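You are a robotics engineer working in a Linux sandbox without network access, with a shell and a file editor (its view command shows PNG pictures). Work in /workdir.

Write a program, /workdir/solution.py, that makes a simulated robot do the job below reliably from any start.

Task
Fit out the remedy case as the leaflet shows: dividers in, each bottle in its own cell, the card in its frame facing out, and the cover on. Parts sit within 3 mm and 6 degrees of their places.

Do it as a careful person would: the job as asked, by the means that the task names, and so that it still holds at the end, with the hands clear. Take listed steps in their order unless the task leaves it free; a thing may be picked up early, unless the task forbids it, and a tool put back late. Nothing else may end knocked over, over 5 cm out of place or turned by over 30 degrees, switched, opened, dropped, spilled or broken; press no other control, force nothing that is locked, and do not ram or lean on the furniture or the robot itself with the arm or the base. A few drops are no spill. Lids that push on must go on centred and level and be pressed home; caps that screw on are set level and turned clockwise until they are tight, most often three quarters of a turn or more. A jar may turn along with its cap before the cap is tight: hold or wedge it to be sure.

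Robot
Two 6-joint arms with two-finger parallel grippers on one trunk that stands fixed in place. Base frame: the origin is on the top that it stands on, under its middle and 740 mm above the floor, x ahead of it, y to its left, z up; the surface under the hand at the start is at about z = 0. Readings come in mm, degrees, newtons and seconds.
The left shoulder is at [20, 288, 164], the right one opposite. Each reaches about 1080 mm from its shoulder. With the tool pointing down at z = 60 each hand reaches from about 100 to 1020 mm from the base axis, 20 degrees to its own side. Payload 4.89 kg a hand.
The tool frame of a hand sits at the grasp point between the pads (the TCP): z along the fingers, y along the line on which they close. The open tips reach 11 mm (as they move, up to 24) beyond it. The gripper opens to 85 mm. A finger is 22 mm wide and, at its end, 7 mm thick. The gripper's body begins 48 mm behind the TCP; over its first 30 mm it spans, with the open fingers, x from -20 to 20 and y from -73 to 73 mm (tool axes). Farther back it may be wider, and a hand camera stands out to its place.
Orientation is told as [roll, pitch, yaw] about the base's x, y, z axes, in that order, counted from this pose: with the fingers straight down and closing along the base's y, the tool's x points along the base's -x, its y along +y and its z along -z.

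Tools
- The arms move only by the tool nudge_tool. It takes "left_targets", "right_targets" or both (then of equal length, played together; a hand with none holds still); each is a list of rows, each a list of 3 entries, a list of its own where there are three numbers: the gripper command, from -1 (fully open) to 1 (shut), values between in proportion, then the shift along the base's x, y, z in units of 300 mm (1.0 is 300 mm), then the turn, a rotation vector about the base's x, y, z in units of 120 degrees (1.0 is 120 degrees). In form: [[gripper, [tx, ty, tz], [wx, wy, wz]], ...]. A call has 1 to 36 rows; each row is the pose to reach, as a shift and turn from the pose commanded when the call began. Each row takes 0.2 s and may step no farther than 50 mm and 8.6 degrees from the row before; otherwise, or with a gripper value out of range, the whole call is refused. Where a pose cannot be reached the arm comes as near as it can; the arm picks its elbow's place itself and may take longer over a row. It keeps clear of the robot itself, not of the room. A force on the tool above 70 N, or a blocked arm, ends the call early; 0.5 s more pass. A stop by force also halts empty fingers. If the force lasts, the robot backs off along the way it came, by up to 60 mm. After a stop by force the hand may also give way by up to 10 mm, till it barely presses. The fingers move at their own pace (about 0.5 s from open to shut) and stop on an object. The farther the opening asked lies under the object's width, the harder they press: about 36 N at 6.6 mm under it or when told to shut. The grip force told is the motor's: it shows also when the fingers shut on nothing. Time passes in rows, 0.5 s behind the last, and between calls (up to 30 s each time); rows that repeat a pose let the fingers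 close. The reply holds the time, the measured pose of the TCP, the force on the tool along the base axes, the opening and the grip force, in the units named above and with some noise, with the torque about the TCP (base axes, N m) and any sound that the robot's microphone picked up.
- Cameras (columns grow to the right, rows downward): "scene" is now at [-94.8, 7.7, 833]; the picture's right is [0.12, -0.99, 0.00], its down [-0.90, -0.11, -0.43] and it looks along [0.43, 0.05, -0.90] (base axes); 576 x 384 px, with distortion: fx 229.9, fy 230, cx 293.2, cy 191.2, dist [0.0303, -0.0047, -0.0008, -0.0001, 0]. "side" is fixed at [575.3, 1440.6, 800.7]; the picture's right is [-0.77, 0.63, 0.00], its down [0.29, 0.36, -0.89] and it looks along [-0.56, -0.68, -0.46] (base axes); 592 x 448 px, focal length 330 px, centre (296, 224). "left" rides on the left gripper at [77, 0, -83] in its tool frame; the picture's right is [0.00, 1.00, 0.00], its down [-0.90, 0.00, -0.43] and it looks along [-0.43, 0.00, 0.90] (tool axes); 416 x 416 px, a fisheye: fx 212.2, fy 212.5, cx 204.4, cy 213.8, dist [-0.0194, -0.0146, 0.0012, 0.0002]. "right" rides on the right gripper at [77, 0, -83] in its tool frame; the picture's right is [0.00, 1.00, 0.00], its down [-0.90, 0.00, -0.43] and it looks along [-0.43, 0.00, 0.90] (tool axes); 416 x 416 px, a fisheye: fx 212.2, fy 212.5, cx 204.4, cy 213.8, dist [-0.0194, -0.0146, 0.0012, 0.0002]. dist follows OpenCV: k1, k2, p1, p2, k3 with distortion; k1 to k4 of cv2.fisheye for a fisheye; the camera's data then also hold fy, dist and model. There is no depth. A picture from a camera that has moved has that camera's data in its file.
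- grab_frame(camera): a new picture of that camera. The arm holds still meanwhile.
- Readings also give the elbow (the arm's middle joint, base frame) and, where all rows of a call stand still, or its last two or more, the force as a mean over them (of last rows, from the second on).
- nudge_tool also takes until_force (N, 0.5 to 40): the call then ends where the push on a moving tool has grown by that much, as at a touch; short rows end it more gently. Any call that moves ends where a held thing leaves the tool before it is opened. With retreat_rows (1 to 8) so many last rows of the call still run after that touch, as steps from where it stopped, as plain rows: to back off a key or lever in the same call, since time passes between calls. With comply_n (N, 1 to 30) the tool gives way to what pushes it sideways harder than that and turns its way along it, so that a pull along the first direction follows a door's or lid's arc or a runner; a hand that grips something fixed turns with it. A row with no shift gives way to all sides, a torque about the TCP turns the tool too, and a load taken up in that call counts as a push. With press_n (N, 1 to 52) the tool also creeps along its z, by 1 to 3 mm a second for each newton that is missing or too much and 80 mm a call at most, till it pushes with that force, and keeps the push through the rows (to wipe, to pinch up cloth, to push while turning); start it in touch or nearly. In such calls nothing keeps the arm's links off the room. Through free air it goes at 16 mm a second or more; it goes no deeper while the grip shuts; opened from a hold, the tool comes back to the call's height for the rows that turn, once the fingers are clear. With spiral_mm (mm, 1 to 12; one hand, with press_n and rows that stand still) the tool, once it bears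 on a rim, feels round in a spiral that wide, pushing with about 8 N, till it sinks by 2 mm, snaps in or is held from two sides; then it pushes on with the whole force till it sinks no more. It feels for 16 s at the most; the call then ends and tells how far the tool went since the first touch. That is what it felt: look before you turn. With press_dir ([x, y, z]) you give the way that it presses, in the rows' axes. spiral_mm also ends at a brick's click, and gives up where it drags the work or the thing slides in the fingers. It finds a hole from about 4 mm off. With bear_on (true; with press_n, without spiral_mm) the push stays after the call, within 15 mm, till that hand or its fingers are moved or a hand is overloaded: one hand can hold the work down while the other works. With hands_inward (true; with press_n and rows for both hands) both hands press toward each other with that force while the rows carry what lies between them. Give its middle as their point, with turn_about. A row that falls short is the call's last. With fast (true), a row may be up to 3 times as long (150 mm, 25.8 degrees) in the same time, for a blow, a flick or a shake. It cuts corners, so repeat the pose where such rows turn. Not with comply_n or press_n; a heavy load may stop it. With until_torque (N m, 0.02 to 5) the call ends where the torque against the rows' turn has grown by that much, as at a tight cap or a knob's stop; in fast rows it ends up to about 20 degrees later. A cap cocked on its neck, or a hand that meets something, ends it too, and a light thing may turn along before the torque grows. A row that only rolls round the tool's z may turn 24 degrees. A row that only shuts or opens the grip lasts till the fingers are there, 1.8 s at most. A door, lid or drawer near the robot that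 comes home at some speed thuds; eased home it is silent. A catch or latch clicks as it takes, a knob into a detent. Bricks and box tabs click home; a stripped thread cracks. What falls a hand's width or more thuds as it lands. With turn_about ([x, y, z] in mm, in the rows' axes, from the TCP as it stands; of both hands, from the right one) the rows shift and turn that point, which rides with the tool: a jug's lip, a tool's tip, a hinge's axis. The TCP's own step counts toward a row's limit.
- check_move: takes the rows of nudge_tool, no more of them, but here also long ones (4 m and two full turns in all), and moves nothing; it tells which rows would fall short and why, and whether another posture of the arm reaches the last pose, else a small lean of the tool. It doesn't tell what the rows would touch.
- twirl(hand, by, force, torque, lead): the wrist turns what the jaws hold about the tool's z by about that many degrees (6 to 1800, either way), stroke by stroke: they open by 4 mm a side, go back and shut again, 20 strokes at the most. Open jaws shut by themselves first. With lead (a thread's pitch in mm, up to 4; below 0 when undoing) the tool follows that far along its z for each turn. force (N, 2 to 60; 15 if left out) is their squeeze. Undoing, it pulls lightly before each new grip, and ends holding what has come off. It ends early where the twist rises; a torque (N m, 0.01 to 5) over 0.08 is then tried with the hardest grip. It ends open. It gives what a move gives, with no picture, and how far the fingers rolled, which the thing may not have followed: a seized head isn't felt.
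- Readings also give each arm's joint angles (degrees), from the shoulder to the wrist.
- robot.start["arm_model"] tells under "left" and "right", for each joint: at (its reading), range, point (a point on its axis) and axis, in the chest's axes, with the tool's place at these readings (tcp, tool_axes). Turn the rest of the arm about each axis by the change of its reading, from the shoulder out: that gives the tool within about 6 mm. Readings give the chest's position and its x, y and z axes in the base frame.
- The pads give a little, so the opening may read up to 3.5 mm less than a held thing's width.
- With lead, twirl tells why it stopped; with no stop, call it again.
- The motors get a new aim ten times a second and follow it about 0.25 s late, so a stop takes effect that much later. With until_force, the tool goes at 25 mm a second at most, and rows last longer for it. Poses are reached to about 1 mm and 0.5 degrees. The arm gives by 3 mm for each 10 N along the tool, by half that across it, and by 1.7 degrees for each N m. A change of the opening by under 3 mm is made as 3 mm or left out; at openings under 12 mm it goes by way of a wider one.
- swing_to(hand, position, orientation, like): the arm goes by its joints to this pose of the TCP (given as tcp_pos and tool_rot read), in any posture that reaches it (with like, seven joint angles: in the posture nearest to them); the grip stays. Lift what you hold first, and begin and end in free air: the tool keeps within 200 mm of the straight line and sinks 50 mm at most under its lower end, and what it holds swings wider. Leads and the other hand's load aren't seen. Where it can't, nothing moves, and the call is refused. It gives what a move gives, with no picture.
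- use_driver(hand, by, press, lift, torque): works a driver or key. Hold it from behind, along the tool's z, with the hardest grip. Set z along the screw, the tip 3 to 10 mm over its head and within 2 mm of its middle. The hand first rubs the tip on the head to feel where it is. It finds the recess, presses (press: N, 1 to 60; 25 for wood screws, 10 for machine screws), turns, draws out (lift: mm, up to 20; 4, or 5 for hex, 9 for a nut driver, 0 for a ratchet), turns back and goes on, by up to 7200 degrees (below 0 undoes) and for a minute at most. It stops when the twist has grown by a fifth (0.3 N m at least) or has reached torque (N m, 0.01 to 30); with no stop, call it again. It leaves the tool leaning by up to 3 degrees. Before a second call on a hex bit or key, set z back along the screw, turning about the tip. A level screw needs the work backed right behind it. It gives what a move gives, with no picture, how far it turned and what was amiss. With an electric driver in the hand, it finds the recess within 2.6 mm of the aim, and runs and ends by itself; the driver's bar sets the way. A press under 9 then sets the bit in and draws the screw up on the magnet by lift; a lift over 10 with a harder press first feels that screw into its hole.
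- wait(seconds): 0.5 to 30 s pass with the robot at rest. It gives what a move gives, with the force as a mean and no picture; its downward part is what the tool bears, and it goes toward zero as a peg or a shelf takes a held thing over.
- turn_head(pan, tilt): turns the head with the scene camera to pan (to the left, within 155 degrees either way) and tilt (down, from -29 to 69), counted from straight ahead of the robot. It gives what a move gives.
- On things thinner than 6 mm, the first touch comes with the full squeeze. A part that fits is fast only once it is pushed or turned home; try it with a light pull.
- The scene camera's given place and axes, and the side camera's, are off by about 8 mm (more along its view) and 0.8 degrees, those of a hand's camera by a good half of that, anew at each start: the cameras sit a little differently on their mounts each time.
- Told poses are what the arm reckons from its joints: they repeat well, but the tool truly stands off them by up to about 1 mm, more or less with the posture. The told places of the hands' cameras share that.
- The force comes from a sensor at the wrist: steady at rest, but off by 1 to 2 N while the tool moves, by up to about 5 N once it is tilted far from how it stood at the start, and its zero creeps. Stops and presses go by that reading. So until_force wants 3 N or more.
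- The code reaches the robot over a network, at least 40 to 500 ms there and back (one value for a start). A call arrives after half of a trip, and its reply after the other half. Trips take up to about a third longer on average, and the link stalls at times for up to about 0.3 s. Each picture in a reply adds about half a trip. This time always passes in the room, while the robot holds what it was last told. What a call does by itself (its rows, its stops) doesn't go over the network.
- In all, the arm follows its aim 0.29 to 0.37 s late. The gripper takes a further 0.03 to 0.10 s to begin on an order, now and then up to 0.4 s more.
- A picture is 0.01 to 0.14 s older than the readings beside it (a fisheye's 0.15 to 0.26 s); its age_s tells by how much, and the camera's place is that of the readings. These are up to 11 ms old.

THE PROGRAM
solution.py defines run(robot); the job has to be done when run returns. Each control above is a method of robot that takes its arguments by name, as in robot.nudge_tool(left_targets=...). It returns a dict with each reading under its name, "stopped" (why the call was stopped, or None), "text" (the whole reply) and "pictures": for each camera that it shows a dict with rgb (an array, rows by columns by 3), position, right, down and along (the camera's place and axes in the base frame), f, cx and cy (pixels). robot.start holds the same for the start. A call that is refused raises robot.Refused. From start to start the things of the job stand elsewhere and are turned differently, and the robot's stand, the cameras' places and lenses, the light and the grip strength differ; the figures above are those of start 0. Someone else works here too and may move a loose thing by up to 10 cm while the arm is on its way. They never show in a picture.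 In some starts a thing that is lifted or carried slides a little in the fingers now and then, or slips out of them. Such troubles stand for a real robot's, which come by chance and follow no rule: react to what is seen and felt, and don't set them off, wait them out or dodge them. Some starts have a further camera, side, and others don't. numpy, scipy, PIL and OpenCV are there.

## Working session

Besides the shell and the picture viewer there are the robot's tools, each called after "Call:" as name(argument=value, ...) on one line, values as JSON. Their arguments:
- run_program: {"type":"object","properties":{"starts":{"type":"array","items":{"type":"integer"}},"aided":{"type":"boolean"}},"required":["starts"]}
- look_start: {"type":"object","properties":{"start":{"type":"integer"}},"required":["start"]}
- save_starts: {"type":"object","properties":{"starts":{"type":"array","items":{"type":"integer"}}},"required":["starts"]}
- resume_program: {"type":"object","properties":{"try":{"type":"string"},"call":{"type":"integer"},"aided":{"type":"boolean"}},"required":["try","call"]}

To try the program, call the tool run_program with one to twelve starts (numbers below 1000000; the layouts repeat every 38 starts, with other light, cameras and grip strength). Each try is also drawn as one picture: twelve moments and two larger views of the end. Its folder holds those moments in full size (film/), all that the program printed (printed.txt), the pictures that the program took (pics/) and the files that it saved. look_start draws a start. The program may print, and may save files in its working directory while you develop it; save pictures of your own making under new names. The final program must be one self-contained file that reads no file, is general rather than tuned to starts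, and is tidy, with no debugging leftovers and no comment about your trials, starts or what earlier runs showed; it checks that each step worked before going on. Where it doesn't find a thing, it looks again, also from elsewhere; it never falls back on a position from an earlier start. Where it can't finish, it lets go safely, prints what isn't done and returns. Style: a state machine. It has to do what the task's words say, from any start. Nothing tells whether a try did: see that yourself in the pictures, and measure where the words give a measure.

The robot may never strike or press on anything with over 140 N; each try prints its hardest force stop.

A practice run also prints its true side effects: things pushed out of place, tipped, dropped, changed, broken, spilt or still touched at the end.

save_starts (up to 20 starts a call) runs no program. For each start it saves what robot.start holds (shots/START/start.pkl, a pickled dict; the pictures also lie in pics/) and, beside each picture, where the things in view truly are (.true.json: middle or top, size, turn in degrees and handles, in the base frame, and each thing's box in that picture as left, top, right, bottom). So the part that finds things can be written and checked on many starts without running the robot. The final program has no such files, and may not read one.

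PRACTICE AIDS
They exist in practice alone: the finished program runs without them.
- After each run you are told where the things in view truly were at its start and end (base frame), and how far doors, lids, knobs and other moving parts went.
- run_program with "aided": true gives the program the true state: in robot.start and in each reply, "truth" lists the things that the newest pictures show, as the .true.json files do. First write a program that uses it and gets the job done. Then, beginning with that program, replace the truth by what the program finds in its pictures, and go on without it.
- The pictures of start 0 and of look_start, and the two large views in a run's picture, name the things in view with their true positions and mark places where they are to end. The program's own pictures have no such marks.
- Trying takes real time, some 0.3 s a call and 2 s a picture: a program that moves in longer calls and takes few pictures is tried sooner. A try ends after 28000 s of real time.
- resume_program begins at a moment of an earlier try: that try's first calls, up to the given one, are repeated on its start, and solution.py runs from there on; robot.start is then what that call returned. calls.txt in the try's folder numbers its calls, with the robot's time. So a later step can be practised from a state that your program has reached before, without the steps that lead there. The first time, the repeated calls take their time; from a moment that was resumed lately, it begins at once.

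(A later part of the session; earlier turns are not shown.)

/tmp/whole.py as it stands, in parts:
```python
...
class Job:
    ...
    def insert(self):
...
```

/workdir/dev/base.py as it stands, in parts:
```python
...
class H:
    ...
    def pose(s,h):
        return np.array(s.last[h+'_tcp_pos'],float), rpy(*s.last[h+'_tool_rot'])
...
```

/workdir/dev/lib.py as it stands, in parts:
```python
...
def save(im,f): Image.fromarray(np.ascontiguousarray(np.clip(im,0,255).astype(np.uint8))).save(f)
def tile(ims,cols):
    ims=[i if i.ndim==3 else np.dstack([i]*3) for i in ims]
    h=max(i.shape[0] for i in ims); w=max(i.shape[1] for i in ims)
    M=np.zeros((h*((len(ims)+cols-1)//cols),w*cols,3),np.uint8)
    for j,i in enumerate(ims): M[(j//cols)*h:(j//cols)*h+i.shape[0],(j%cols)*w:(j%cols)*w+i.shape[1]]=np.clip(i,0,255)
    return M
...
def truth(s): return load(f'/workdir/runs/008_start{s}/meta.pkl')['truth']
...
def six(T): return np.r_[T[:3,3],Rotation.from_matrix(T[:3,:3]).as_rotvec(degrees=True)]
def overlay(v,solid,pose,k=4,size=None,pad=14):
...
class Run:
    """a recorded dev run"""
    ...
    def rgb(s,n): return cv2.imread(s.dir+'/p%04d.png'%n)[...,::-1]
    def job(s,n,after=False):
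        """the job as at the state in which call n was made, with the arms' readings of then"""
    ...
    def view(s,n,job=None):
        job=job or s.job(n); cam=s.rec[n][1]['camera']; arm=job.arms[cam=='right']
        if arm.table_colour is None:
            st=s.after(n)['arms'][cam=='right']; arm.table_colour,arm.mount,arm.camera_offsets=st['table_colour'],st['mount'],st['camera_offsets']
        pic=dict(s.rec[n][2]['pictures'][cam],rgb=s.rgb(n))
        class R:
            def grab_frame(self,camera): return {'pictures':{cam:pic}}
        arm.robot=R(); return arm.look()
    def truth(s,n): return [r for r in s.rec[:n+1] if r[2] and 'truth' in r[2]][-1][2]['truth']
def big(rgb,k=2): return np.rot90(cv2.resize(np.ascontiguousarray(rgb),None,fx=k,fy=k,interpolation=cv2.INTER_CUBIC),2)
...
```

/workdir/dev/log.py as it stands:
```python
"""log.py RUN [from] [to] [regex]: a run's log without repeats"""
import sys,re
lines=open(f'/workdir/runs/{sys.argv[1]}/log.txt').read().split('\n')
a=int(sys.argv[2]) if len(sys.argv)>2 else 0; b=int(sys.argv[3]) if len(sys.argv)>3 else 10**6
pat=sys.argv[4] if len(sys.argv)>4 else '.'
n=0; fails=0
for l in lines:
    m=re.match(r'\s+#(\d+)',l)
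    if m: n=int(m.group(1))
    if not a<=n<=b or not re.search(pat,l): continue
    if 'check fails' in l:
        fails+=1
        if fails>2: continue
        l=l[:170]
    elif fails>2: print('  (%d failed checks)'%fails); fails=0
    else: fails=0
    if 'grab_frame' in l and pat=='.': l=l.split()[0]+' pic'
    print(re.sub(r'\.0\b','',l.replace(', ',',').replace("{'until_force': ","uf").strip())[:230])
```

```bash
cd /workdir && python3 dev/log.py 030_start50 100 175 | cut -c1-230 | grep -v '^fit see_rack' | head -110
```

```text
#100 218s l rows 3  pos [273.5,126.2,48.5] rot [-0.1,24.3,85.7] F [-0.2,0.2,-0.5] T [-0.07,-0.01,0.01] w 16.9
#101 220s l rows 5  pos [272.6,126.4,160.2] rot [-0.2,24.3,85.7] F [-0.6,-0.3,-0.4] T [0.02,-0.08,0.03] w 16.9
CHECK long divider 2
#102 pic
fit see_case q 0.95 n 453 at [294.9,108.8,0,0,0,-94.6] moved [2.5,0.3,0,0,0,0]
fit offset_in_case q 0.68 n 126 at [273,110.4,8,0,0,-94.6] moved [0.1,0,0,0,0,-0]
CHOOSE
APPROACH short divider 1
#104 225s l rows 10  pos [323.7,374.3,159.9] rot [0,24.2,85.3] F [-0.1,-0.5,0] T [0.07,-0.02,0.02] w 16.9
#105 227s l rows 3  pos [323.8,374.3,159.9] rot [0,24.2,85.3] F [-0.4,-0.5,0.2] T [0.07,-0.07,0.02] w 20.9
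#106 pic
fit see_part q 0.97 n 72 at [322.3,368.2,6,0,0,-94.5] moved [-0.1,0.1,0,0,0,-0.2]
GRASP short divider 1
#107 230s l rows 5  pos [322.4,374.9,72.4] rot [0,24,85.3] F [-0.2,0.2,0.9] T [0.02,-0.03,0.01] w 20.9
#108 233s l rows 7 uf6} pos [323,375,43.4] rot [0.1,23.9,85.3] F [-0.1,0.1,-0.1] T [-0.03,-0.01,0] w 20.9
#109 234s l rows 3  pos [323,375,43.4] rot [0.1,23.8,85.3] F [-0.5,0.3,0.1] T [-0.04,-0.05,0.02] w 4
#110 pic
held short divider [2.2,0.4,-22.4] tilt 0
fit see_hold q 0.98 n 60 at [322.5,368.4,6,-0.1,0.2,-95] moved [-0.2,0.2,0,0,0,-0.2]
CARRY short divider 1
#111 238s l rows 10  pos [322.5,375.1,167.3] rot [0.1,23.9,85.3] F [-0.2,-0.2,-0.2] T [0.01,-0.03,-0.01] w 4
#113 242s l rows 15  pos [315.5,107.8,167.2] rot [0.2,23.9,-4.3] F [-0.3,-1.1,0.8] T [0.12,-0.15,-0.09] w 4
#114 pic
held short divider [1.7,-0.4,-22.4] tilt 0
fit see_case q 0.85 n 557 at [294.4,108,0,0,0,-94.6] moved [0.8,-0.4,0,0,0,0]
INSERT short divider 1
#116 245s l rows 5  pos [294,20.2,99.2] rot [0.2,23.9,-4.3] F [-0.1,-0.6,0.9] T [0.05,-0.12,-0.05] w 4
#117 248s l rows 19 uf14} pos [294.7,20.4,88] rot [0.2,24,-4.3] F [-0.7,-0.7,1.6] T [0.06,-0.1,-0.06] w 4 STOP stopped in row 13 (left hand): the force on the tool changed by as much as was asked; the commanded pose now lies on th
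#118 251s l rows 8  pos [300.7,107.2,93.1] rot [0,23.9,-4.3] F [-0.9,-0.8,0.2] T [0.08,-0.2,-0.06] w 4
#119 pic
held short divider [3.6,0.3,-24.8] tilt 0
fit see_hold q 0.89 n 60 at [294.2,107.3,53.1,0.2,0.1,175.3] moved [-0.2,0.2,0,0,0,-0.1]
fit see_hold q 0.89 n 60 at [294.2,107.3,53.1,0.2,0.1,175.3] moved [-0.2,0.2,0,0,0,-0.1]
fit see_case q 0.80 n 569 at [294.4,108.6,0,0,0,-94.7] moved [-0.6,-0.1,0,0,0,-0.1]
#120 253s l rows 2  pos [300.3,108.1,93.4] rot [0,21.9,-4.3] F [0.2,-1.6,-0.4] T [0.18,-0.02,-0.09] w 4
#121 261s l rows 36 uf8} pos [301,108.5,79.8] rot [-0.2,21.2,-4.2] F [-0.9,-1.3,-0.3] T [0.06,-0.16,-0.04] w 4
#122 266s l rows 22 uf8} pos [298.4,108.3,74.9] rot [0.3,24,-4.1] F [-0.2,-0.8,0.2] T [0.1,-0.23,-0.09] w 4
TRUTH walnut remedy case [290,109,24] yaw -94 -> [288,110,24] yaw -94 tilt 0
#123 268s l rows 2  pos [299.4,108.2,75.8] rot [0.3,24.1,-4.1] F [-0.1,-0.9,0.2] T [0.09,-0.1,-0.09] w 4
#124 271s l rows 26 uf14} pos [299.4,109.1,63] rot [0.3,24.2,-4.1] F [-1.4,-1.7,1.5] T [0.02,-0.11,-0.05] w 4 STOP stopped in row 15 (left hand): the force on the tool changed by as much as was asked; the commanded pose now lies o
#125 272s l rows 2  pos [298.3,109.2,64] rot [-0.3,23.6,-4.4] F [0.1,-1.4,-1] T [0.19,-0.21,-0.11] w 4
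#126 275s l rows 26 uf14} pos [299.1,108.7,62] rot [0,24.4,-4.3] F [-1.4,-3.1,4.5] T [0.05,-0.15,-0.09] w 4 STOP stopped in row 8 (left hand): the force on the tool changed by as much as was asked; the commanded pose now lies on t
#127 276s l rows 2  pos [299.3,109.6,62] rot [0.3,24.1,-4.1] F [-0.9,-3.8,3.2] T [-0.08,0.02,0] w 4
#128 279s l rows 26 uf14} pos [299.1,109.9,61.8] rot [0.4,24.1,-4.2] F [-0.5,-3.2,4.1] T [-0.04,-0.02,-0.06] w 4 STOP stopped in row 8 (left hand): the force on the tool changed by as much as was asked; the commanded pose now lies
CARRY short divider 1
#129 282s l rows 9  pos [298.5,112.5,168.5] rot [0.6,23.9,-4.1] F [0,-1.1,-3.4] T [0.13,-0.07,-0.09] w 4
TRUTH walnut remedy case [288,111,24] yaw -94 -> [288,113,129] yaw -94 tilt 1
#131 284s l rows 4  pos [312.8,107,169.7] rot [0,23.8,-4.3] F [-1,-1.2,-2.7] T [0.13,-0.23,-0.1] w 4
TRUTH walnut remedy case [288,113,129] yaw -94 -> [302,108,130] yaw -94 tilt 1
#132 pic
held short divider [3.3,0.5,-24.5] tilt 4
fit see_case q 0.14 n 566 at [294.3,109.1,0,0,0,-91.8] moved [-0.4,2,0,0,0,2.9]
fit see_case q 0.13 n 564 at [294.5,108.8,0,0,0,-91.2] moved [0.3,0.2,0,0,0,0.6]
fit see_case q 0.32 n 663 at [317.3,350.7,0,0,0,-93.9] moved [0.8,-2,0,0,0,-0.9]
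fit see_case q 0.23 n 636 at [301.4,198,0,0,0,175.9] moved [0.3,0.9,0,0,0,-1.1]
fit see_case q 0.38 n 743 at [302.1,329.4,0,0,0,175.9] moved [-0.3,-0.5,0,0,0,-4.1]
SET_ASIDE short divider 1
#133 288s l rows 4  pos [312.9,107.3,210.1] rot [0,23.8,-4.3] F [-0.7,-1.1,-0.2] T [0.12,-0.15,-0.09] w 4  heard=thud
TRUTH walnut remedy case [302,108,130] yaw -94 -> [294,108,24] yaw -94 tilt 0
#135 293s l rows 16  pos [322.9,374.5,210.2] rot [0.1,23.6,85.7] F [-0.8,-0.4,0.2] T [0.06,-0.11,0.04] w 4
#136 294s l rows 2  pos [322.9,374.6,210.1] rot [0.1,24.2,85.7] F [-0.5,-0.4,0] T [0.05,-0.05,0.02] w 4
#137 302s l rows 36 uf4} pos [323.1,374.9,52.9] rot [0.1,24.1,85.7] F [-0.5,0.1,0.4] T [0.02,-0.07,0.03] w 4 STOP stopped in row 35 (left hand): the force on the tool changed by as much as was asked; the commanded pose now lies on
#138 303s l rows 3  pos [323,374.8,52.9] rot [0.1,24.1,85.7] F [-0.2,0,0.1] T [0,-0.02,0.01] w 16.9
#139 305s l rows 5  pos [322.9,374.9,160.6] rot [0.2,24,85.9] F [-0.1,0.3,0.7] T [-0.01,-0.01,-0.01] w 16.9
SEARCH short divider 1
#141 310s l rows 15  pos [329.4,280,329.8] rot [0.1,9.9,0.3] F [0.2,-0.9,0.8] T [0.11,-0.01,-0.01] w 16.9
#142 pic
#144 313s l rows 7  pos [469.8,280.4,300] rot [-0.1,-0.2,0.4] F [-0.3,-0.9,0.1] T [0.12,-0.06,0] w 16.9
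#145 pic
#147 316s l rows 9  pos [469.4,59.9,300.1] rot [0.1,-0.2,-0.1] F [-0.4,0,0.7] T [-0.01,-0.06,0] w 16.9
#148 pic
#150 319s l rows 7  pos [329.9,59.7,330.4] rot [0.2,10,0] F [0.7,-1.4,0] T [0.19,0.08,-0.04] w 16.9
#151 pic
#153 323s l rows 13  pos [450,285.9,600] rot [0,0.3,0] F [-0.3,0.2,1.2] T [-0.01,-0.05,-0.01] w 16.9
#155 327s r rows 11  pos [330.1,-329.8,329.7] rot [0.1,9.9,0.2] F [0.6,0,0] T [-0.01,0.08,0] w 85.3
#156 pic
#158 330s r rows 7  pos [470.1,-330.4,299.4] rot [-0.1,0.2,0.2] F [-0.1,0,0.1] T [-0.02,-0.02,0.01] w 85.3
#159 pic
#161 333s r rows 9  pos [469.6,-129.8,300.3] rot [-0.1,0.2,0.2] F [0.7,-0.6,0.2] T [0.07,0.11,0] w 85.3
#162 pic
#164 336s r rows 7  pos [330,-129.8,330.5] rot [-0.3,9.9,0.1] F [0.5,-0.5,-0.2] T [0.06,0.09,-0.05] w 85.3
#165 pic
fit see_case q 0.71 n 4698 at [297,107.2,0,0,0,-94.3] moved [1.2,4.9,0,0,0,0.3]
CHOOSE
APPROACH short divider 1
#167 344s r rows 12  pos [449.6,-286.6,600] rot [0,-0.1,0.1] F [0.6,0.3,-0.3] T [-0.03,0.11,-0.01] w 85.3
#169 348s l rows 15  pos [322.5,366.7,159.9] rot [0,0,85.6] F [-0.5,-0.2,0.9] T [0.04,-0.07,0] w 16.9
#170 350s l rows 3  pos [322.5,366.7,159.9] rot [0,0,85.6] F [-0.3,-0.6,0.9] T [0.08,-0.05,0.01] w 38.2
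#171 pic
#173 353s l rows 5  pos [378,362.8,160] rot [0,0,85.6] F [-0.5,-0.6,0.1] T [0.08,-0.09,0.01] w 38.2
#174 pic
fit see_part q 0.96 n 210 at [322.1,366.3,7.3,-0.7,-0,-94.7] moved [1.1,-0.3,1.3,-0.7,-0,-0.1]
fit see_part q 0.35 n 233 at [322.1,367.7,7,-25.9,-0,-94.7] moved [-0.3,-0.8,0.8,-0.9,-0,-0]
fit see_part q 0.37 n 260 at [323.3,367.2,9.5,28.2,0.1,-94.8] moved [0,2.2,2.8,3.2,0,-0.2]
fit see_part q 0.88 n 201 at [323.4,381.2,7.6,-0.6,-0,-94.7] moved [-3.9,-0.2,1.6,-0.6,-0,-0.1]
fit see_part q 0.36 n 217 at [323.3,382.4,7,-24,0,-94.5] moved [-5.1,-0.8,0.8,1,-0,0.1]
fit see_part q 0.36 n 239 at [324.5,382.4,8.8,22.5,0.1,-94.8] moved [-5.1,1.9,2.2,-2.5,-0,-0.2]
fit see_part q 0.87 n 212 at [321.5,359.4,7.5,-0.7,-0,-94.7] moved [-2,-0.3,1.5,-0.7,-0,-0.1]
fit see_part q 0.28 n 245 at [321.6,358.5,6.6,-26.7,-0,-94.7] moved [-1.2,-0.4,0.4,-1.7,-0,-0.1]
fit see_part q 0.33 n 275 at [322.5,358.1,8.6,30.9,0.1,-94.7] moved [-0.8,1.8,2,5.9,0,-0.1]
GRASP short divider 1
#175 357s l rows 7  pos [321.4,366.6,70] rot [0.1,0.1,85.6] F [-0.6,0,0.5] T [0,-0.1,0.01] w 38.2
```

```bash
cd /workdir && python3 dev/log.py 030_start50 44 100 | cut -c1-200 | grep -Ev '^fit (calibrate|find_cover)' | head -90
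```

```text
#44 73s l rows 17  pos [344.7,77.4,229.8] rot [-0.1,-0.2,-32.9] F [-0.6,-0.2,0.1] T [0.02,-0.09,0] w 85.3
#45 pic
#47 78s l rows 17  pos [317.7,164.9,155.2] rot [-0.1,0.1,67.2] F [-0.2,-0.8,0.6] T [0.1,-0.04,0.01] w 85.3
#48 pic
fit see_rack q 0.90 n 2668 at [360.9,364,0,0,0,-94] moved [-1.9,1.3,0,0,0,-1]
fit see_rack q 0.70 n 2684 at [324.9,366.1,0,0,0,86.2] moved [1.5,-0.3,0,0,0,-0.8]
fit see_rack q 0.63 n 2825 at [357.8,319.4,0,0,0,-93.9] moved [-7.7,2.1,0,0,0,5.1]
fit see_rack q 0.54 n 2386 at [329.3,428.9,0,0,0,85.8] moved [1.5,-4.9,0,0,0,-7.2]
fit see_rack q 0.50 n 2368 at [329.4,433.8,0,0,0,-93.8] moved [1.2,4.8,0,0,0,-6.8]
fit see_rack q 0.22 n 2475 at [546.2,-50,0,0,0,-86.4] moved [4.6,-1.3,0,0,0,-2.4]
cpu 41.9
CHOOSE
APPROACH long divider 1
#50 111s l rows 9  pos [432.8,366,160] rot [-0.1,24,85.9] F [-0.7,-0.5,-0.2] T [0.05,-0.09,0.02] w 85.3
#51 113s l rows 3  pos [432.8,366,159.9] rot [-0.1,24,85.9] F [-0.6,-0.5,-0.2] T [0.02,-0.09,0.03] w 21.2
#52 pic
fit see_rack q 0.92 n 451 at [361.4,365.5,0,0,0,-94.2] moved [-1.5,0.5,0,0,0,-0.2]
fit see_part q 0.95 n 126 at [433.3,359.9,6,0,0,-94.1] moved [0.4,0.1,0,0,0,0.1]
GRASP long divider 1
#53 115s l rows 5  pos [433.7,367.1,72.1] rot [-0.1,24.1,85.9] F [0.3,-0.3,-0.3] T [0.01,0.06,-0.02] w 21.2
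#54 118s l rows 7 uf6} pos [434,366.8,43.6] rot [-0.1,24,85.9] F [-0.7,-0.1,-0.1] T [-0.01,-0.08,0.03] w 21.2
#55 120s l rows 3  pos [434,366.8,43.6] rot [-0.1,24,85.9] F [-1.2,-0.2,-0.6] T [-0.02,-0.15,0.07] w 4
#56 pic
held long divider [2.6,-0.4,-22.5] tilt 0
fit see_hold q 0.85 n 80 at [433.6,360.2,6,0.1,0,-94.1] moved [-0.3,-0,0,0,0,-0.1]
CARRY long divider 1
#57 123s l rows 10  pos [434.2,366.7,167.6] rot [-0.1,24,85.9] F [-0.6,-0.1,0] T [0.01,-0.08,0.01] w 4
#59 126s l rows 10  pos [317.8,128.4,167.9] rot [0,24,85.4] F [-0.5,0.3,0.3] T [-0.01,-0.05,0.02] w 4
#60 pic
held long divider [3,0.3,-22.6] tilt 0
fit see_case q 0.89 n 347 at [294.9,109.9,0,0,0,-94.6] moved [-0.2,0.8,0,0,0,-0]
INSERT long divider 1
#62 129s l rows 4  pos [361.1,110.8,99.9] rot [0,24,85.4] F [-1.3,0.6,0.2] T [-0.07,-0.16,0.07] w 4
#63 132s l rows 19 uf14} pos [361.9,111,85.6] rot [0,24.1,85.4] F [-0.8,-0.1,1.1] T [-0.06,-0.14,0.09] w 4 STOP stopped in row 15 (left hand): the force on the tool changed by as much as was asked; th
#64 134s l rows 6  pos [316.9,114.8,90.7] rot [0,24,85.4] F [0.1,-0.4,-0.2] T [0.05,0.02,-0.01] w 4
#65 pic
held long divider [2.6,0.4,-22.6] tilt 0
fit see_hold q 0.87 n 82 at [316.5,108,53.1,-0,0.1,-95] moved [0.2,0.2,0,0,0,-0.3]
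fit see_hold q 0.85 n 82 at [316.5,108,53.1,-0,0.1,-95] moved [0.2,0.2,0,0,0,-0.3]
fit see_case q 0.93 n 409 at [294.7,110.3,0,0,0,-94.6] moved [-0.4,-0.1,0,0,0,0.1]
#66 136s l rows 2  pos [316.8,115.6,90.4] rot [0,22.4,85.9] F [0,-0.6,-0.3] T [0.06,0,0] w 4
#67 145s l rows 36 uf8} pos [316.6,116,77.7] rot [0.2,21.9,85.9] F [0,0.2,-0.6] T [-0.05,-0.06,0.03] w 4
#68 150s l rows 22 uf8} pos [315.7,113.4,72.2] rot [0.1,23.9,85.8] F [-0.3,-0.1,0.1] T [0.05,-0.09,0.01] w 4
#69 151s l rows 2  pos [316.4,113.5,72.7] rot [0.1,23.9,85.8] F [-1,0,0] T [0.01,-0.13,0.06] w 4
#70 157s l rows 26 uf14} pos [316.6,113.5,45.7] rot [0,24.1,85.7] F [-0.3,-0.4,0.6] T [-0.02,0.07,-0.01] w 4 STOP stopped in row 25 (left hand): the force on the tool changed by as much as was asked; 
RELEASE long divider 1
#71 159s l rows 3  pos [316.6,113.5,45.7] rot [-0.1,24.1,85.7] F [0.1,-0.6,-0.3] T [0.05,0.03,0.01] w 16.9
#72 161s l rows 6  pos [316.3,113.6,159.5] rot [0,24.1,85.7] F [-0.2,-0.2,-0.8] T [-0.04,-0.03,0] w 16.9
CHECK long divider 1
#73 pic
fit see_case q 0.91 n 352 at [294.7,109.4,0,0,0,-94.7] moved [-1.2,0.1,0,0,0,-0.2]
fit offset_in_case q 0.95 n 130 at [316.9,106.4,8,0,0,-94.7] moved [1.2,0.3,0,0,0,0]
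CHOOSE
APPROACH long divider 2
#75 166s l rows 10  pos [397.9,369.2,160.5] rot [-0.2,23.9,85.7] F [0.2,-0.1,-0.4] T [-0.03,0.02,-0.02] w 16.9
#76 167s l rows 3  pos [397.8,369.2,160.5] rot [-0.2,23.8,85.7] F [0,-0.3,-0.4] T [-0.01,0,0.01] w 20.9
#77 pic
fit see_rack q 0.53 n 312 at [359.5,365.5,0,0,0,-94.6] moved [0.1,-2,0,0,0,-0.4]
fit see_rack q 0.53 n 312 at [359.5,365.5,0,0,0,-94.6] moved [0.1,-2,0,0,0,-0.4]
fit see_rack q 0.53 n 312 at [359.5,365.5,0,0,0,-94.6] moved [0.6,-3.6,0,0,0,1.4]
fit see_rack q 0.54 n 326 at [323.4,368.5,0,0,0,-94.4] moved [2.2,0.3,0,0,0,-4.4]
fit see_part q 0.48 n 81 at [359.3,365.8,6,0,0,-94.4] moved [0,0,0,0,0,-0.1]
CHOOSE
APPROACH long divider 2
#79 171s l rows 4  pos [360,372.7,159.2] rot [-0.2,23.9,85.7] F [0.1,0.2,0.1] T [-0.02,0.02,-0.02] w 20.9
#80 173s l rows 3  pos [360.1,372.7,159.3] rot [-0.2,23.8,85.7] F [0.1,0.2,0.2] T [-0.02,0.01,-0.01] w 20.9
#81 pic
fit see_rack q 0.64 n 307 at [323.5,367.8,0,0,0,-94.5] moved [0.7,0.1,0,0,0,-0.1]
fit see_part q 0.71 n 104 at [359.4,365.8,6,0,0,-94.4] moved [-0.7,0,0,0,0,0]
GRASP long divider 2
#82 175s l rows 5  pos [359.3,372.2,72.7] rot [0,24.1,85.7] F [-0.9,-0.2,0.3] T [0.03,-0.12,0.06] w 20.9
#83 178s l rows 7 uf6} pos [360.1,372.8,43.4] rot [0,24,85.7] F [-0.8,-0.4,-0.1] T [0.03,-0.1,0.05] w 20.9
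#84 180s l rows 3  pos [360,372.9,43.6] rot [0,24,85.7] F [-1.2,-0.2,0.1] T [0,-0.12,0.06] w 4
#85 pic
held short divider [1.6,-0.6,-22.9] tilt 0
fit see_hold q 0.72 n 82 at [359.4,364.7,6,0,0,-94.7] moved [1.3,0,0,0,0,-0.4]
CARRY long divider 2
#86 183s l rows 10  pos [360,373.2,167.5] rot [0,24,85.7] F [-0.3,-0.5,-0.2] T [0.05,-0.04,0] w 4
#88 186s l rows 10  pos [274,133.6,167.4] rot [0,24,85.7] F [-0.7,0.3,-0.7] T [-0.09,-0.09,0.03] w 4
#89 pic
held short divider [3,-0.6,-25.4] tilt 1
fit see_case q 0.94 n 469 at [294.9,108.9,0,0,0,-94.7] moved [0.5,0.2,0,0,0,0.1]
INSERT long divider 2
#91 189s l rows 4  pos [230.2,122.5,99.8] rot [0,24,85.7] F [0.2,-0.1,-0.2] T [0,0.03,-0.02] w 4
#92 192s l rows 19 uf14} pos [230.8,122.3,88.6] rot [0.1,24.3,85.8] F [0,-0.2,1.7] T [0.04,-0.02,0] w 4 STOP stopped in row 12 (left hand): the force on the tool changed by as much as was asked; the c
#93 194s l rows 6  pos [273.2,119.1,93.4] rot [0.1,23.8,85.8] F [-0.9,-0.6,-0.2] T [0.05,-0.11,0.04] w 4
#94 pic
held short divider [3.4,-0.4,-25.2] tilt 1
fit see_hold q 0.74 n 84 at [272.8,108.9,52.7,-0,0.5,-94.8] moved [2.2,0.4,0,0,0,-0.1]
fit see_hold q 0.74 n 86 at [272.6,106.7,52.7,-0,0.5,-94.8] moved [4.3,0.4,0,0,0,-0.1]
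```

```bash
cd /workdir && python3 dev/log.py 030_start61 530 580 | cut -c1-210 | head -70
```

```text
#530 pic
fit see_case q 0.63 n 3846 at [281.3,161.6,0,0,0,92.6] moved [-0.2,-0.4,0,0,0,-0.1]
fit see_rack q 0.18 n 148 at [306.1,410.1,0,0,0,-115.2] moved [-14.2,5.9,0,0,0,6]
fit see_rack q 0.18 n 148 at [306.1,410.1,0,0,0,-115.2] moved [-14.2,5.9,0,0,0,6]
fit see_rack q 0.78 n 142 at [332.6,409.7,0,0,0,-122] moved [11.7,-0.3,0,0,0,-5]
cpu 7.7
CHOOSE
APPROACH card
#532 942s r rows 12  pos [449.9,-286.6,600.4] rot [-0.1,0,0.2] F [0.3,-0.8,-1.2] T [0.11,0.05,-0.01] w 38
#533 check fails: left hand would fall short: row 17 (row 17: the arm would meet the robot's body; short by 37 mm and 0 degrees; another posture of the arm reaches
#535 check fails: right hand would fall short: row 15 (row 15: the arm would meet the other arm; short by 41 mm and 0 degrees; another posture of the arm reaches th
#538 948s l rows 17  pos [244.7,472.5,159.6] rot [0.1,23.9,58.2] F [0,0.4,0.3] T [0,0,0.04] w 76.4
#539 950s l rows 3  pos [244.7,472.5,159.6] rot [0.1,23.9,58.2] F [0,0.3,0.5] T [0.03,-0.02,0.04] w 15.6
#540 pic
#542 952s l rows 5  pos [198.3,501.8,159.5] rot [0.1,23.9,58.2] F [0.1,-0.5,0.6] T [0.14,-0.01,0.01] w 15.6
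#543 pic
#545 954s l rows 6  pos [290.5,443.6,159.5] rot [0.1,23.9,58.2] F [-0.4,0.3,0.4] T [0.01,-0.05,0.05] w 15.6
#546 pic
fit see_rack q 0.86 n 111 at [333,409.9,0,0,0,-121] moved [-0.4,0.2,0,0,0,0.9]
fit see_part q 0.81 n 125 at [240.5,465.7,6,0,0,-121] moved [-0.1,0,0,0,0,0.1]
GRASP card
#547 956s l rows 7  pos [244.2,472.1,82.7] rot [0,24.1,58.9] F [0.2,0.1,0.1] T [0.02,0.01,0.02] w 15.6
#548 959s l rows 7 uf6} pos [244.3,471.5,57.3] rot [0,24,58.9] F [-0.2,0.4,0.6] T [0.01,-0.03,0.06] w 15.6
#549 960s l rows 3  pos [244.4,471.5,57.3] rot [0,24,58.9] F [-0.5,0.8,0.4] T [-0.05,-0.08,0.08] w 1.5
#550 pic
fit see_hold q 0.19 n 41 at [241,465.5,6,0,0,-121.1] moved [0,0.2,0,0,0,0]
CARRY card
#551 963s l rows 10  pos [244.3,471.2,181.4] rot [0,24.1,58.9] F [-1,0.4,-0.5] T [-0.04,-0.11,0.07] w 1.5
#553 969s l rows 23  pos [360,158.6,181.5] rot [-0.2,24.2,-87.2] F [-0.4,-0.5,-0.6] T [0.09,-0.04,-0.04] w 1.5
#554 pic
fit see_case q 0.73 n 497 at [280.2,161.9,0,0,0,92.4] moved [0.4,1,0,0,0,-0.2]
INSERT card
#556 971s l rows 3  pos [351.1,158.6,113.2] rot [0,24,-87.5] F [-0.6,-0.4,-0.4] T [0.07,-0.07,-0.04] w 1.5
#557 975s l rows 24 uf3} pos [352,157.7,91.6] rot [0,24,-87.5] F [-0.3,-1,-0.1] T [0.13,-0.03,-0.03] w 1.5 STOP stopped in row 17 (left hand): the force on the tool changed by as much as was asked; the commande
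#558 976s l rows 4  pos [358.7,158.9,104.4] rot [0,24,-87.5] F [-0.6,-0.8,-0.8] T [0.13,-0.08,-0.06] w 1.5
#559 pic
fit see_hold q 0.24 n 45 at [358.2,165.9,52.8,0,0,92.6] moved [0.1,0.1,0,0,0,0.1]
fit see_hold q 0.26 n 40 at [358.2,165.9,52.8,0,0,92.6] moved [0.1,0.1,0,0,0,0.1]
CARRY card
#560 979s l rows 7  pos [358.2,158.6,181.5] rot [0,24,-87.5] F [-0.7,-0.8,-1] T [0.14,-0.09,-0.08] w 1.5
#562 980s l rows 4  pos [358.3,158.5,181.5] rot [0,24,-87.5] F [-1.1,-0.7,-0.6] T [0.11,-0.13,-0.11] w 1.5
#563 pic
fit see_case q 0.75 n 481 at [280.3,161.8,0,0,0,92.5] moved [-0,-0,0,0,0,0.1]
INSERT card
#565 983s l rows 3  pos [351.1,158.1,113.2] rot [0,24,-87.5] F [-0.1,-0.5,-0.5] T [0.09,-0.01,-0.01] w 1.5
#566 987s l rows 24 uf3} pos [352.3,157.8,91.6] rot [0,24,-87.5] F [-0.7,-1.3,0.1] T [0.16,-0.06,-0.04] w 1.5 STOP stopped in row 17 (left hand): the force on the tool changed by as much as was asked; the comma
#567 988s l rows 4  pos [358.5,157.9,104.4] rot [0,24,-87.5] F [-0.3,-0.8,-0.6] T [0.09,-0.02,-0.04] w 1.5
#568 pic
fit see_hold q 0.21 n 39 at [358.4,164.8,52.8,0,0,92.6] moved [0,-0.2,0,0,0,0.1]
fit see_hold q 0.18 n 39 at [358.4,164.8,52.8,0,0,92.6] moved [0,-0.2,0,0,0,0.1]
CARRY card
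#569 991s l rows 7  pos [357.9,158.4,181.6] rot [0,24,-87.5] F [-0.7,-1.2,-1.1] T [0.21,-0.07,-0.07] w 1.5
#571 992s l rows 4  pos [357.9,158.3,181.5] rot [0,24,-87.5] F [-0.9,-1.2,-1.2] T [0.22,-0.11,-0.08] w 1.5
#572 pic
fit see_case q 0.74 n 493 at [280.8,162,0,0,0,92.5] moved [0.2,-0.6,0,0,0,-0]
INSERT card
#574 994s l rows 3  pos [352.2,159,113.4] rot [0.1,23.8,-87.9] F [-0.8,-0.4,-0.3] T [0.07,-0.09,-0.04] w 1.5
#575 998s l rows 24 uf3} pos [352.7,158.2,91.7] rot [0.1,23.8,-87.9] F [-0.7,-0.6,-0.1] T [0.08,-0.09,-0.05] w 1.5 STOP stopped in row 17 (left hand): the force on the tool changed by as much as was asked; the 
#576 1000s l rows 4  pos [358.5,158.8,104.7] rot [0,23.8,-87.4] F [-0.8,-0.7,-0.9] T [0.11,-0.09,-0.06] w 1.5
#577 pic
fit see_hold q 0.18 n 42 at [358,165.5,53,0.1,-0,92.7] moved [-0,0.2,0,-0,0,0.1]
fit see_hold q 0.17 n 45 at [357.9,165.6,53,0.1,-0,92.7] moved [0,0.3,0,-0,0,0.1]
CARRY card
#578 1002s l rows 7  pos [358.3,159,181.4] rot [0,23.8,-87.4] F [-0.5,-1.3,-0.8] T [0.2,-0.05,-0.07] w 1.5
#580 1004s l rows 4  pos [359.3,158.7,181.5] rot [0.1,23.8,-87.4] F [-0.9,-1.2,-1] T [0.2,-0.07,-0.08] w 1.5
```

```bash
cd /workdir && cat > /tmp/t.py <<'E'
import sys; sys.path.insert(0,'/workdir/dev')
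from lib import *
ims=[]
r=Run('030_start50')
for n in (52,77): ims.append(big(r.rgb(n),1.5))
r=Run('030_start61')
for n in (550,559): ims.append(big(r.rgb(n),1.5))
save(tile(ims,2),'/workdir/v/a.png')
E
python3 /tmp/t.py; python3 dev/log.py 030_start47 360 400 | cut -c1-250 | head -40
```

```text
#360 785s r rows 2  pos [252.8,-4.5,208.9] rot [-0.1,0.2,30.1] F [-0.9,0.9,-0.8] T [-0.1,-0.1,-0.01] w 26.5
#361 792s r rows 35 uf3.5} pos [252.6,-5,86.4] rot [0.1,-0.2,30.1] F [-0.6,0.9,0.3] T [-0.12,-0.07,0] w 26.5 STOP stopped in row 32 (right hand): the force on the tool changed by as much as was asked; the commanded pose now lies o
RELEASE yellow pill bottle
#362 794s r rows 3  pos [252.6,-5,86.3] rot [0.1,-0.2,30.1] F [-0.5,0.9,0.1] T [-0.12,-0.06,0] w 37.9
#363 796s r rows 5  pos [252.8,-4.9,160.4] rot [0.1,-0.2,30.1] F [-0.3,0.5,-0.5] T [-0.06,-0.01,-0.03] w 37.9
CHECK yellow pill bottle
#364 pic
fit see_case q 0.78 n 555 at [301.2,6.2,0,0,0,-105.1] moved [-0.3,-0.1,0,0,0,-0.2]
fit offset_in_case q 0.92 n 58 at [252.8,-4,8,0,0,-105.1] moved [-0.2,0.7,0,0,0,0]
CHOOSE
APPROACH red pill bottle
#366 802s r rows 13  pos [516.8,-304.3,160.3] rot [-0.1,0.1,-0.1] F [-1,0.9,-0.5] T [-0.11,-0.1,-0.01] w 37.9
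#367 803s r rows 3  pos [516.7,-304.2,160.2] rot [-0.1,0.1,-0.1] F [-0.9,1,-0.5] T [-0.14,-0.1,0] w 42
#368 pic
SEARCH red pill bottle
#370 808s r rows 15  pos [454.3,-301.3,599.7] rot [-0.2,0.1,-2.4] F [-0.4,1,-0.8] T [-0.13,-0.05,-0.02] w 42
#372 812s l rows 13  pos [330,380.3,329.9] rot [0.2,9.8,0.1] F [0.8,-0.4,0.2] T [0.06,0.12,-0.01] w 34.9
#373 pic
#375 816s l rows 7  pos [469.5,379.6,300.1] rot [0.1,0.2,0] F [-0.8,-0.3,0.8] T [0.02,-0.1,0] w 34.9
#376 pic
#378 820s l rows 9  pos [469.8,159.7,299.9] rot [0.1,-0.1,0] F [-0.3,0.4,0.8] T [-0.05,-0.03,0] w 34.9
#379 pic
#381 823s l rows 7  pos [330,159.7,329.6] rot [0,9.8,0] F [1.1,-0.1,-0.4] T [0.02,0.17,-0.01] w 34.9
#382 pic
#384 827s l rows 12  pos [449.8,286.4,599.8] rot [0,0.1,0] F [-0.5,0.5,0.9] T [-0.05,-0.05,-0.01] w 34.9
#386 831s r rows 11  pos [330.1,-230.3,330] rot [0,10.1,-0.2] F [-0.6,1,0] T [-0.12,-0.07,0.03] w 42
#387 pic
#389 834s r rows 7  pos [470.1,-230,300.3] rot [0.1,0,-0.2] F [-0.7,0.8,-0.3] T [-0.13,-0.08,-0.01] w 42
#390 pic
#392 838s r rows 9  pos [470.1,-29.8,300.3] rot [-0.1,0.1,0.2] F [-0.9,0.3,-0.4] T [-0.05,-0.12,-0.03] w 42
#393 pic
#395 841s r rows 7  pos [329.7,-29.9,329.9] rot [-0.1,9.9,0.2] F [0,0.8,0] T [-0.09,0.02,0.01] w 42
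#396 pic
fit see_case q 0.72 n 4393 at [300.9,4.9,0,0,0,-105.3] moved [1.3,0.1,0,0,0,-0.2]
cpu 6.2
CHOOSE
SEARCH red pill bottle
#398 851s r rows 13  pos [449.8,-285.7,599.9] rot [-0.2,0,0.1] F [-0.3,0.8,-0.9] T [-0.1,-0.02,0] w 42
#400 855s l rows 11  pos [329.9,280.3,329.9] rot [0,9.8,0] F [0.2,-0.4,0.1] T [0.05,0.03,-0.01] w 34.9
```

View /workdir/v/a.png

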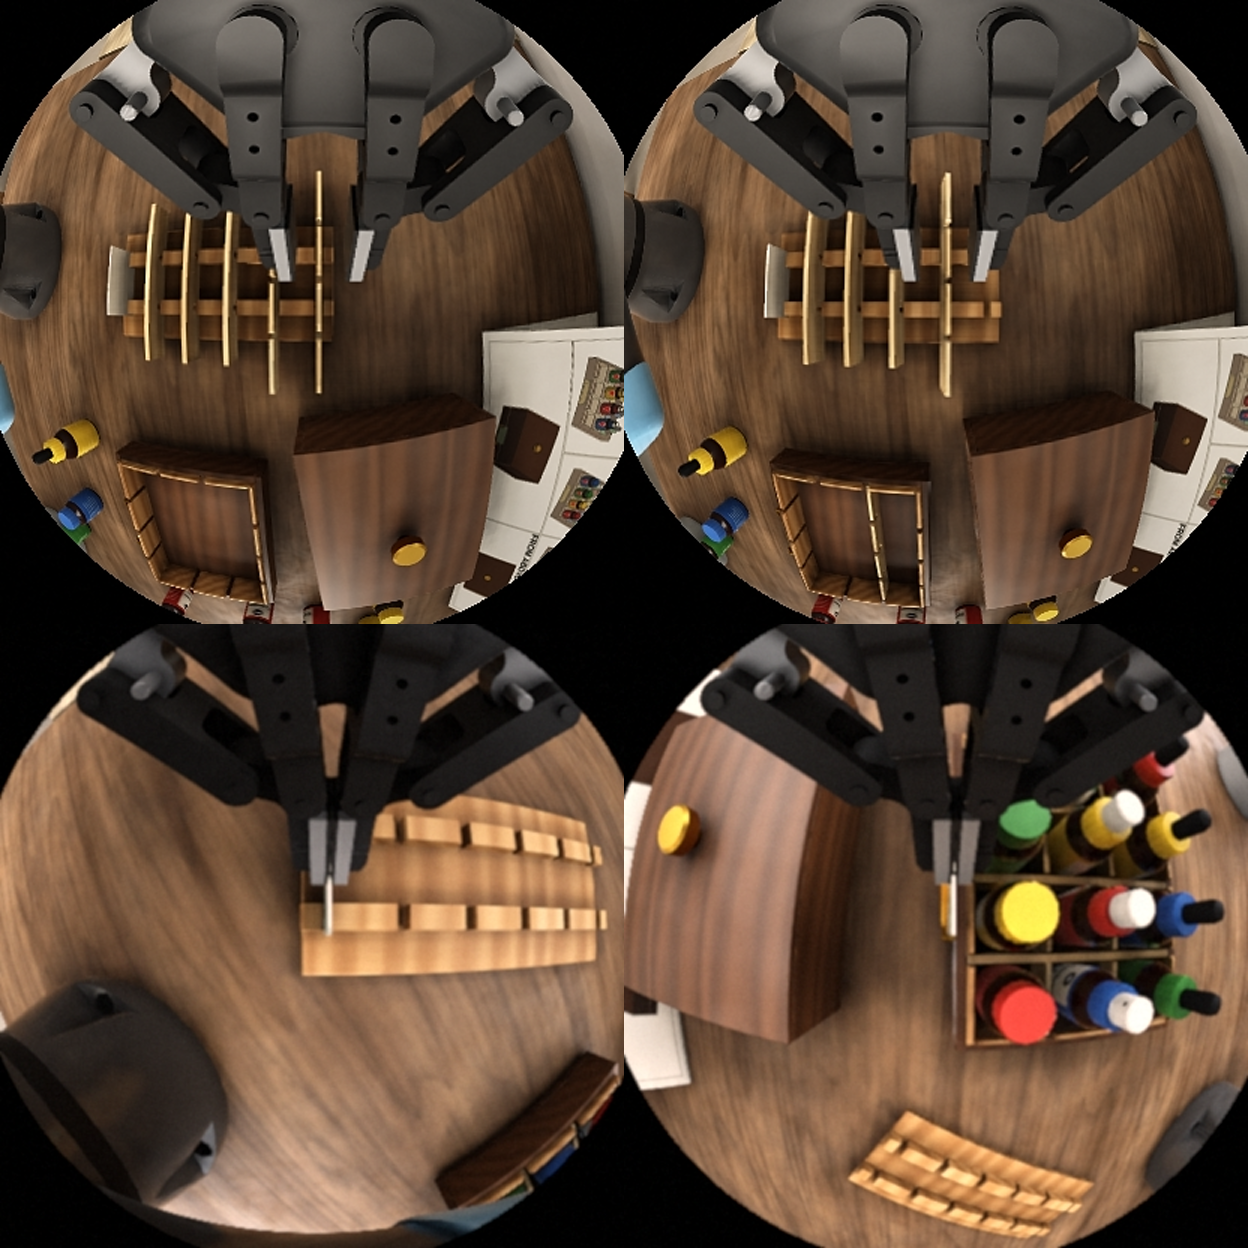

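```bash
cd /workdir && cat > /tmp/t.py <<'E'
import sys; sys.path.insert(0,'/workdir/dev')
from lib import *
ims=[]
r=Run('030_start47')
for n in (368,390,387): 
    ims.append(big(r.rgb(n),1.5))
    print(n,[(t['name'],t['centre']) for t in r.truth(n) if 'cayenne' in t['name']])
r=Run('030_start61'); job=r.job(559); v=r.view(559)
ims.append(overlay(v,job.scene.card.looks[0],job.arm.pose@inv(r.job(559,after=True).hold),k=8))
save(tile(ims,2),'/workdir/v/a.png')
r=Run('030_start47')
for n,name,st in r.states:
    st=pickle.loads(st)
    p=st['parts'][16]['pose']
    if n>360 or n<50: print(n,name,None if p is None else six(p))
E
python3 /tmp/t.py | head -50
```

```text
368 []
390 []
387 []
0 survey None
48 choose [ 516.56 -304.38    0.      0.      0.      0.  ]
48 approach [ 516.56 -304.38    0.      0.      0.      0.  ]
361 release [ 516.56 -304.38    0.      0.      0.      0.  ]
363 check [ 516.56 -304.38    0.      0.      0.      0.  ]
364 choose [ 516.56 -304.38    0.      0.      0.      0.  ]
364 approach [ 516.56 -304.38    0.      0.      0.      0.  ]
368 search None
396 choose None
396 search None
424 choose [ 516.66 -302.7     0.      0.      0.      0.  ]
424 approach [ 516.66 -302.7     0.      0.      0.      0.  ]
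428 search None
456 choose None
456 search None
484 choose None
484 search None
512 choose [ 516.58 -302.92    0.      0.      0.      0.  ]
512 approach [ 516.58 -302.92    0.      0.      0.      0.  ]
516 search None
544 choose None
544 search None
572 choose None
572 search None
600 choose [ 516.4  -303.37    0.      0.      0.      0.  ]
600 approach [ 516.4  -303.37    0.      0.      0.      0.  ]
604 search None
632 choose None
632 search None
660 choose None
660 search None
688 choose [ 516.72 -303.4     0.      0.      0.      0.  ]
688 approach [ 516.72 -303.4     0.      0.      0.      0.  ]
692 search None
720 choose [ 518.24 -303.11    0.      0.      0.      0.  ]
720 finish [ 518.24 -303.11    0.      0.      0.      0.  ]
```

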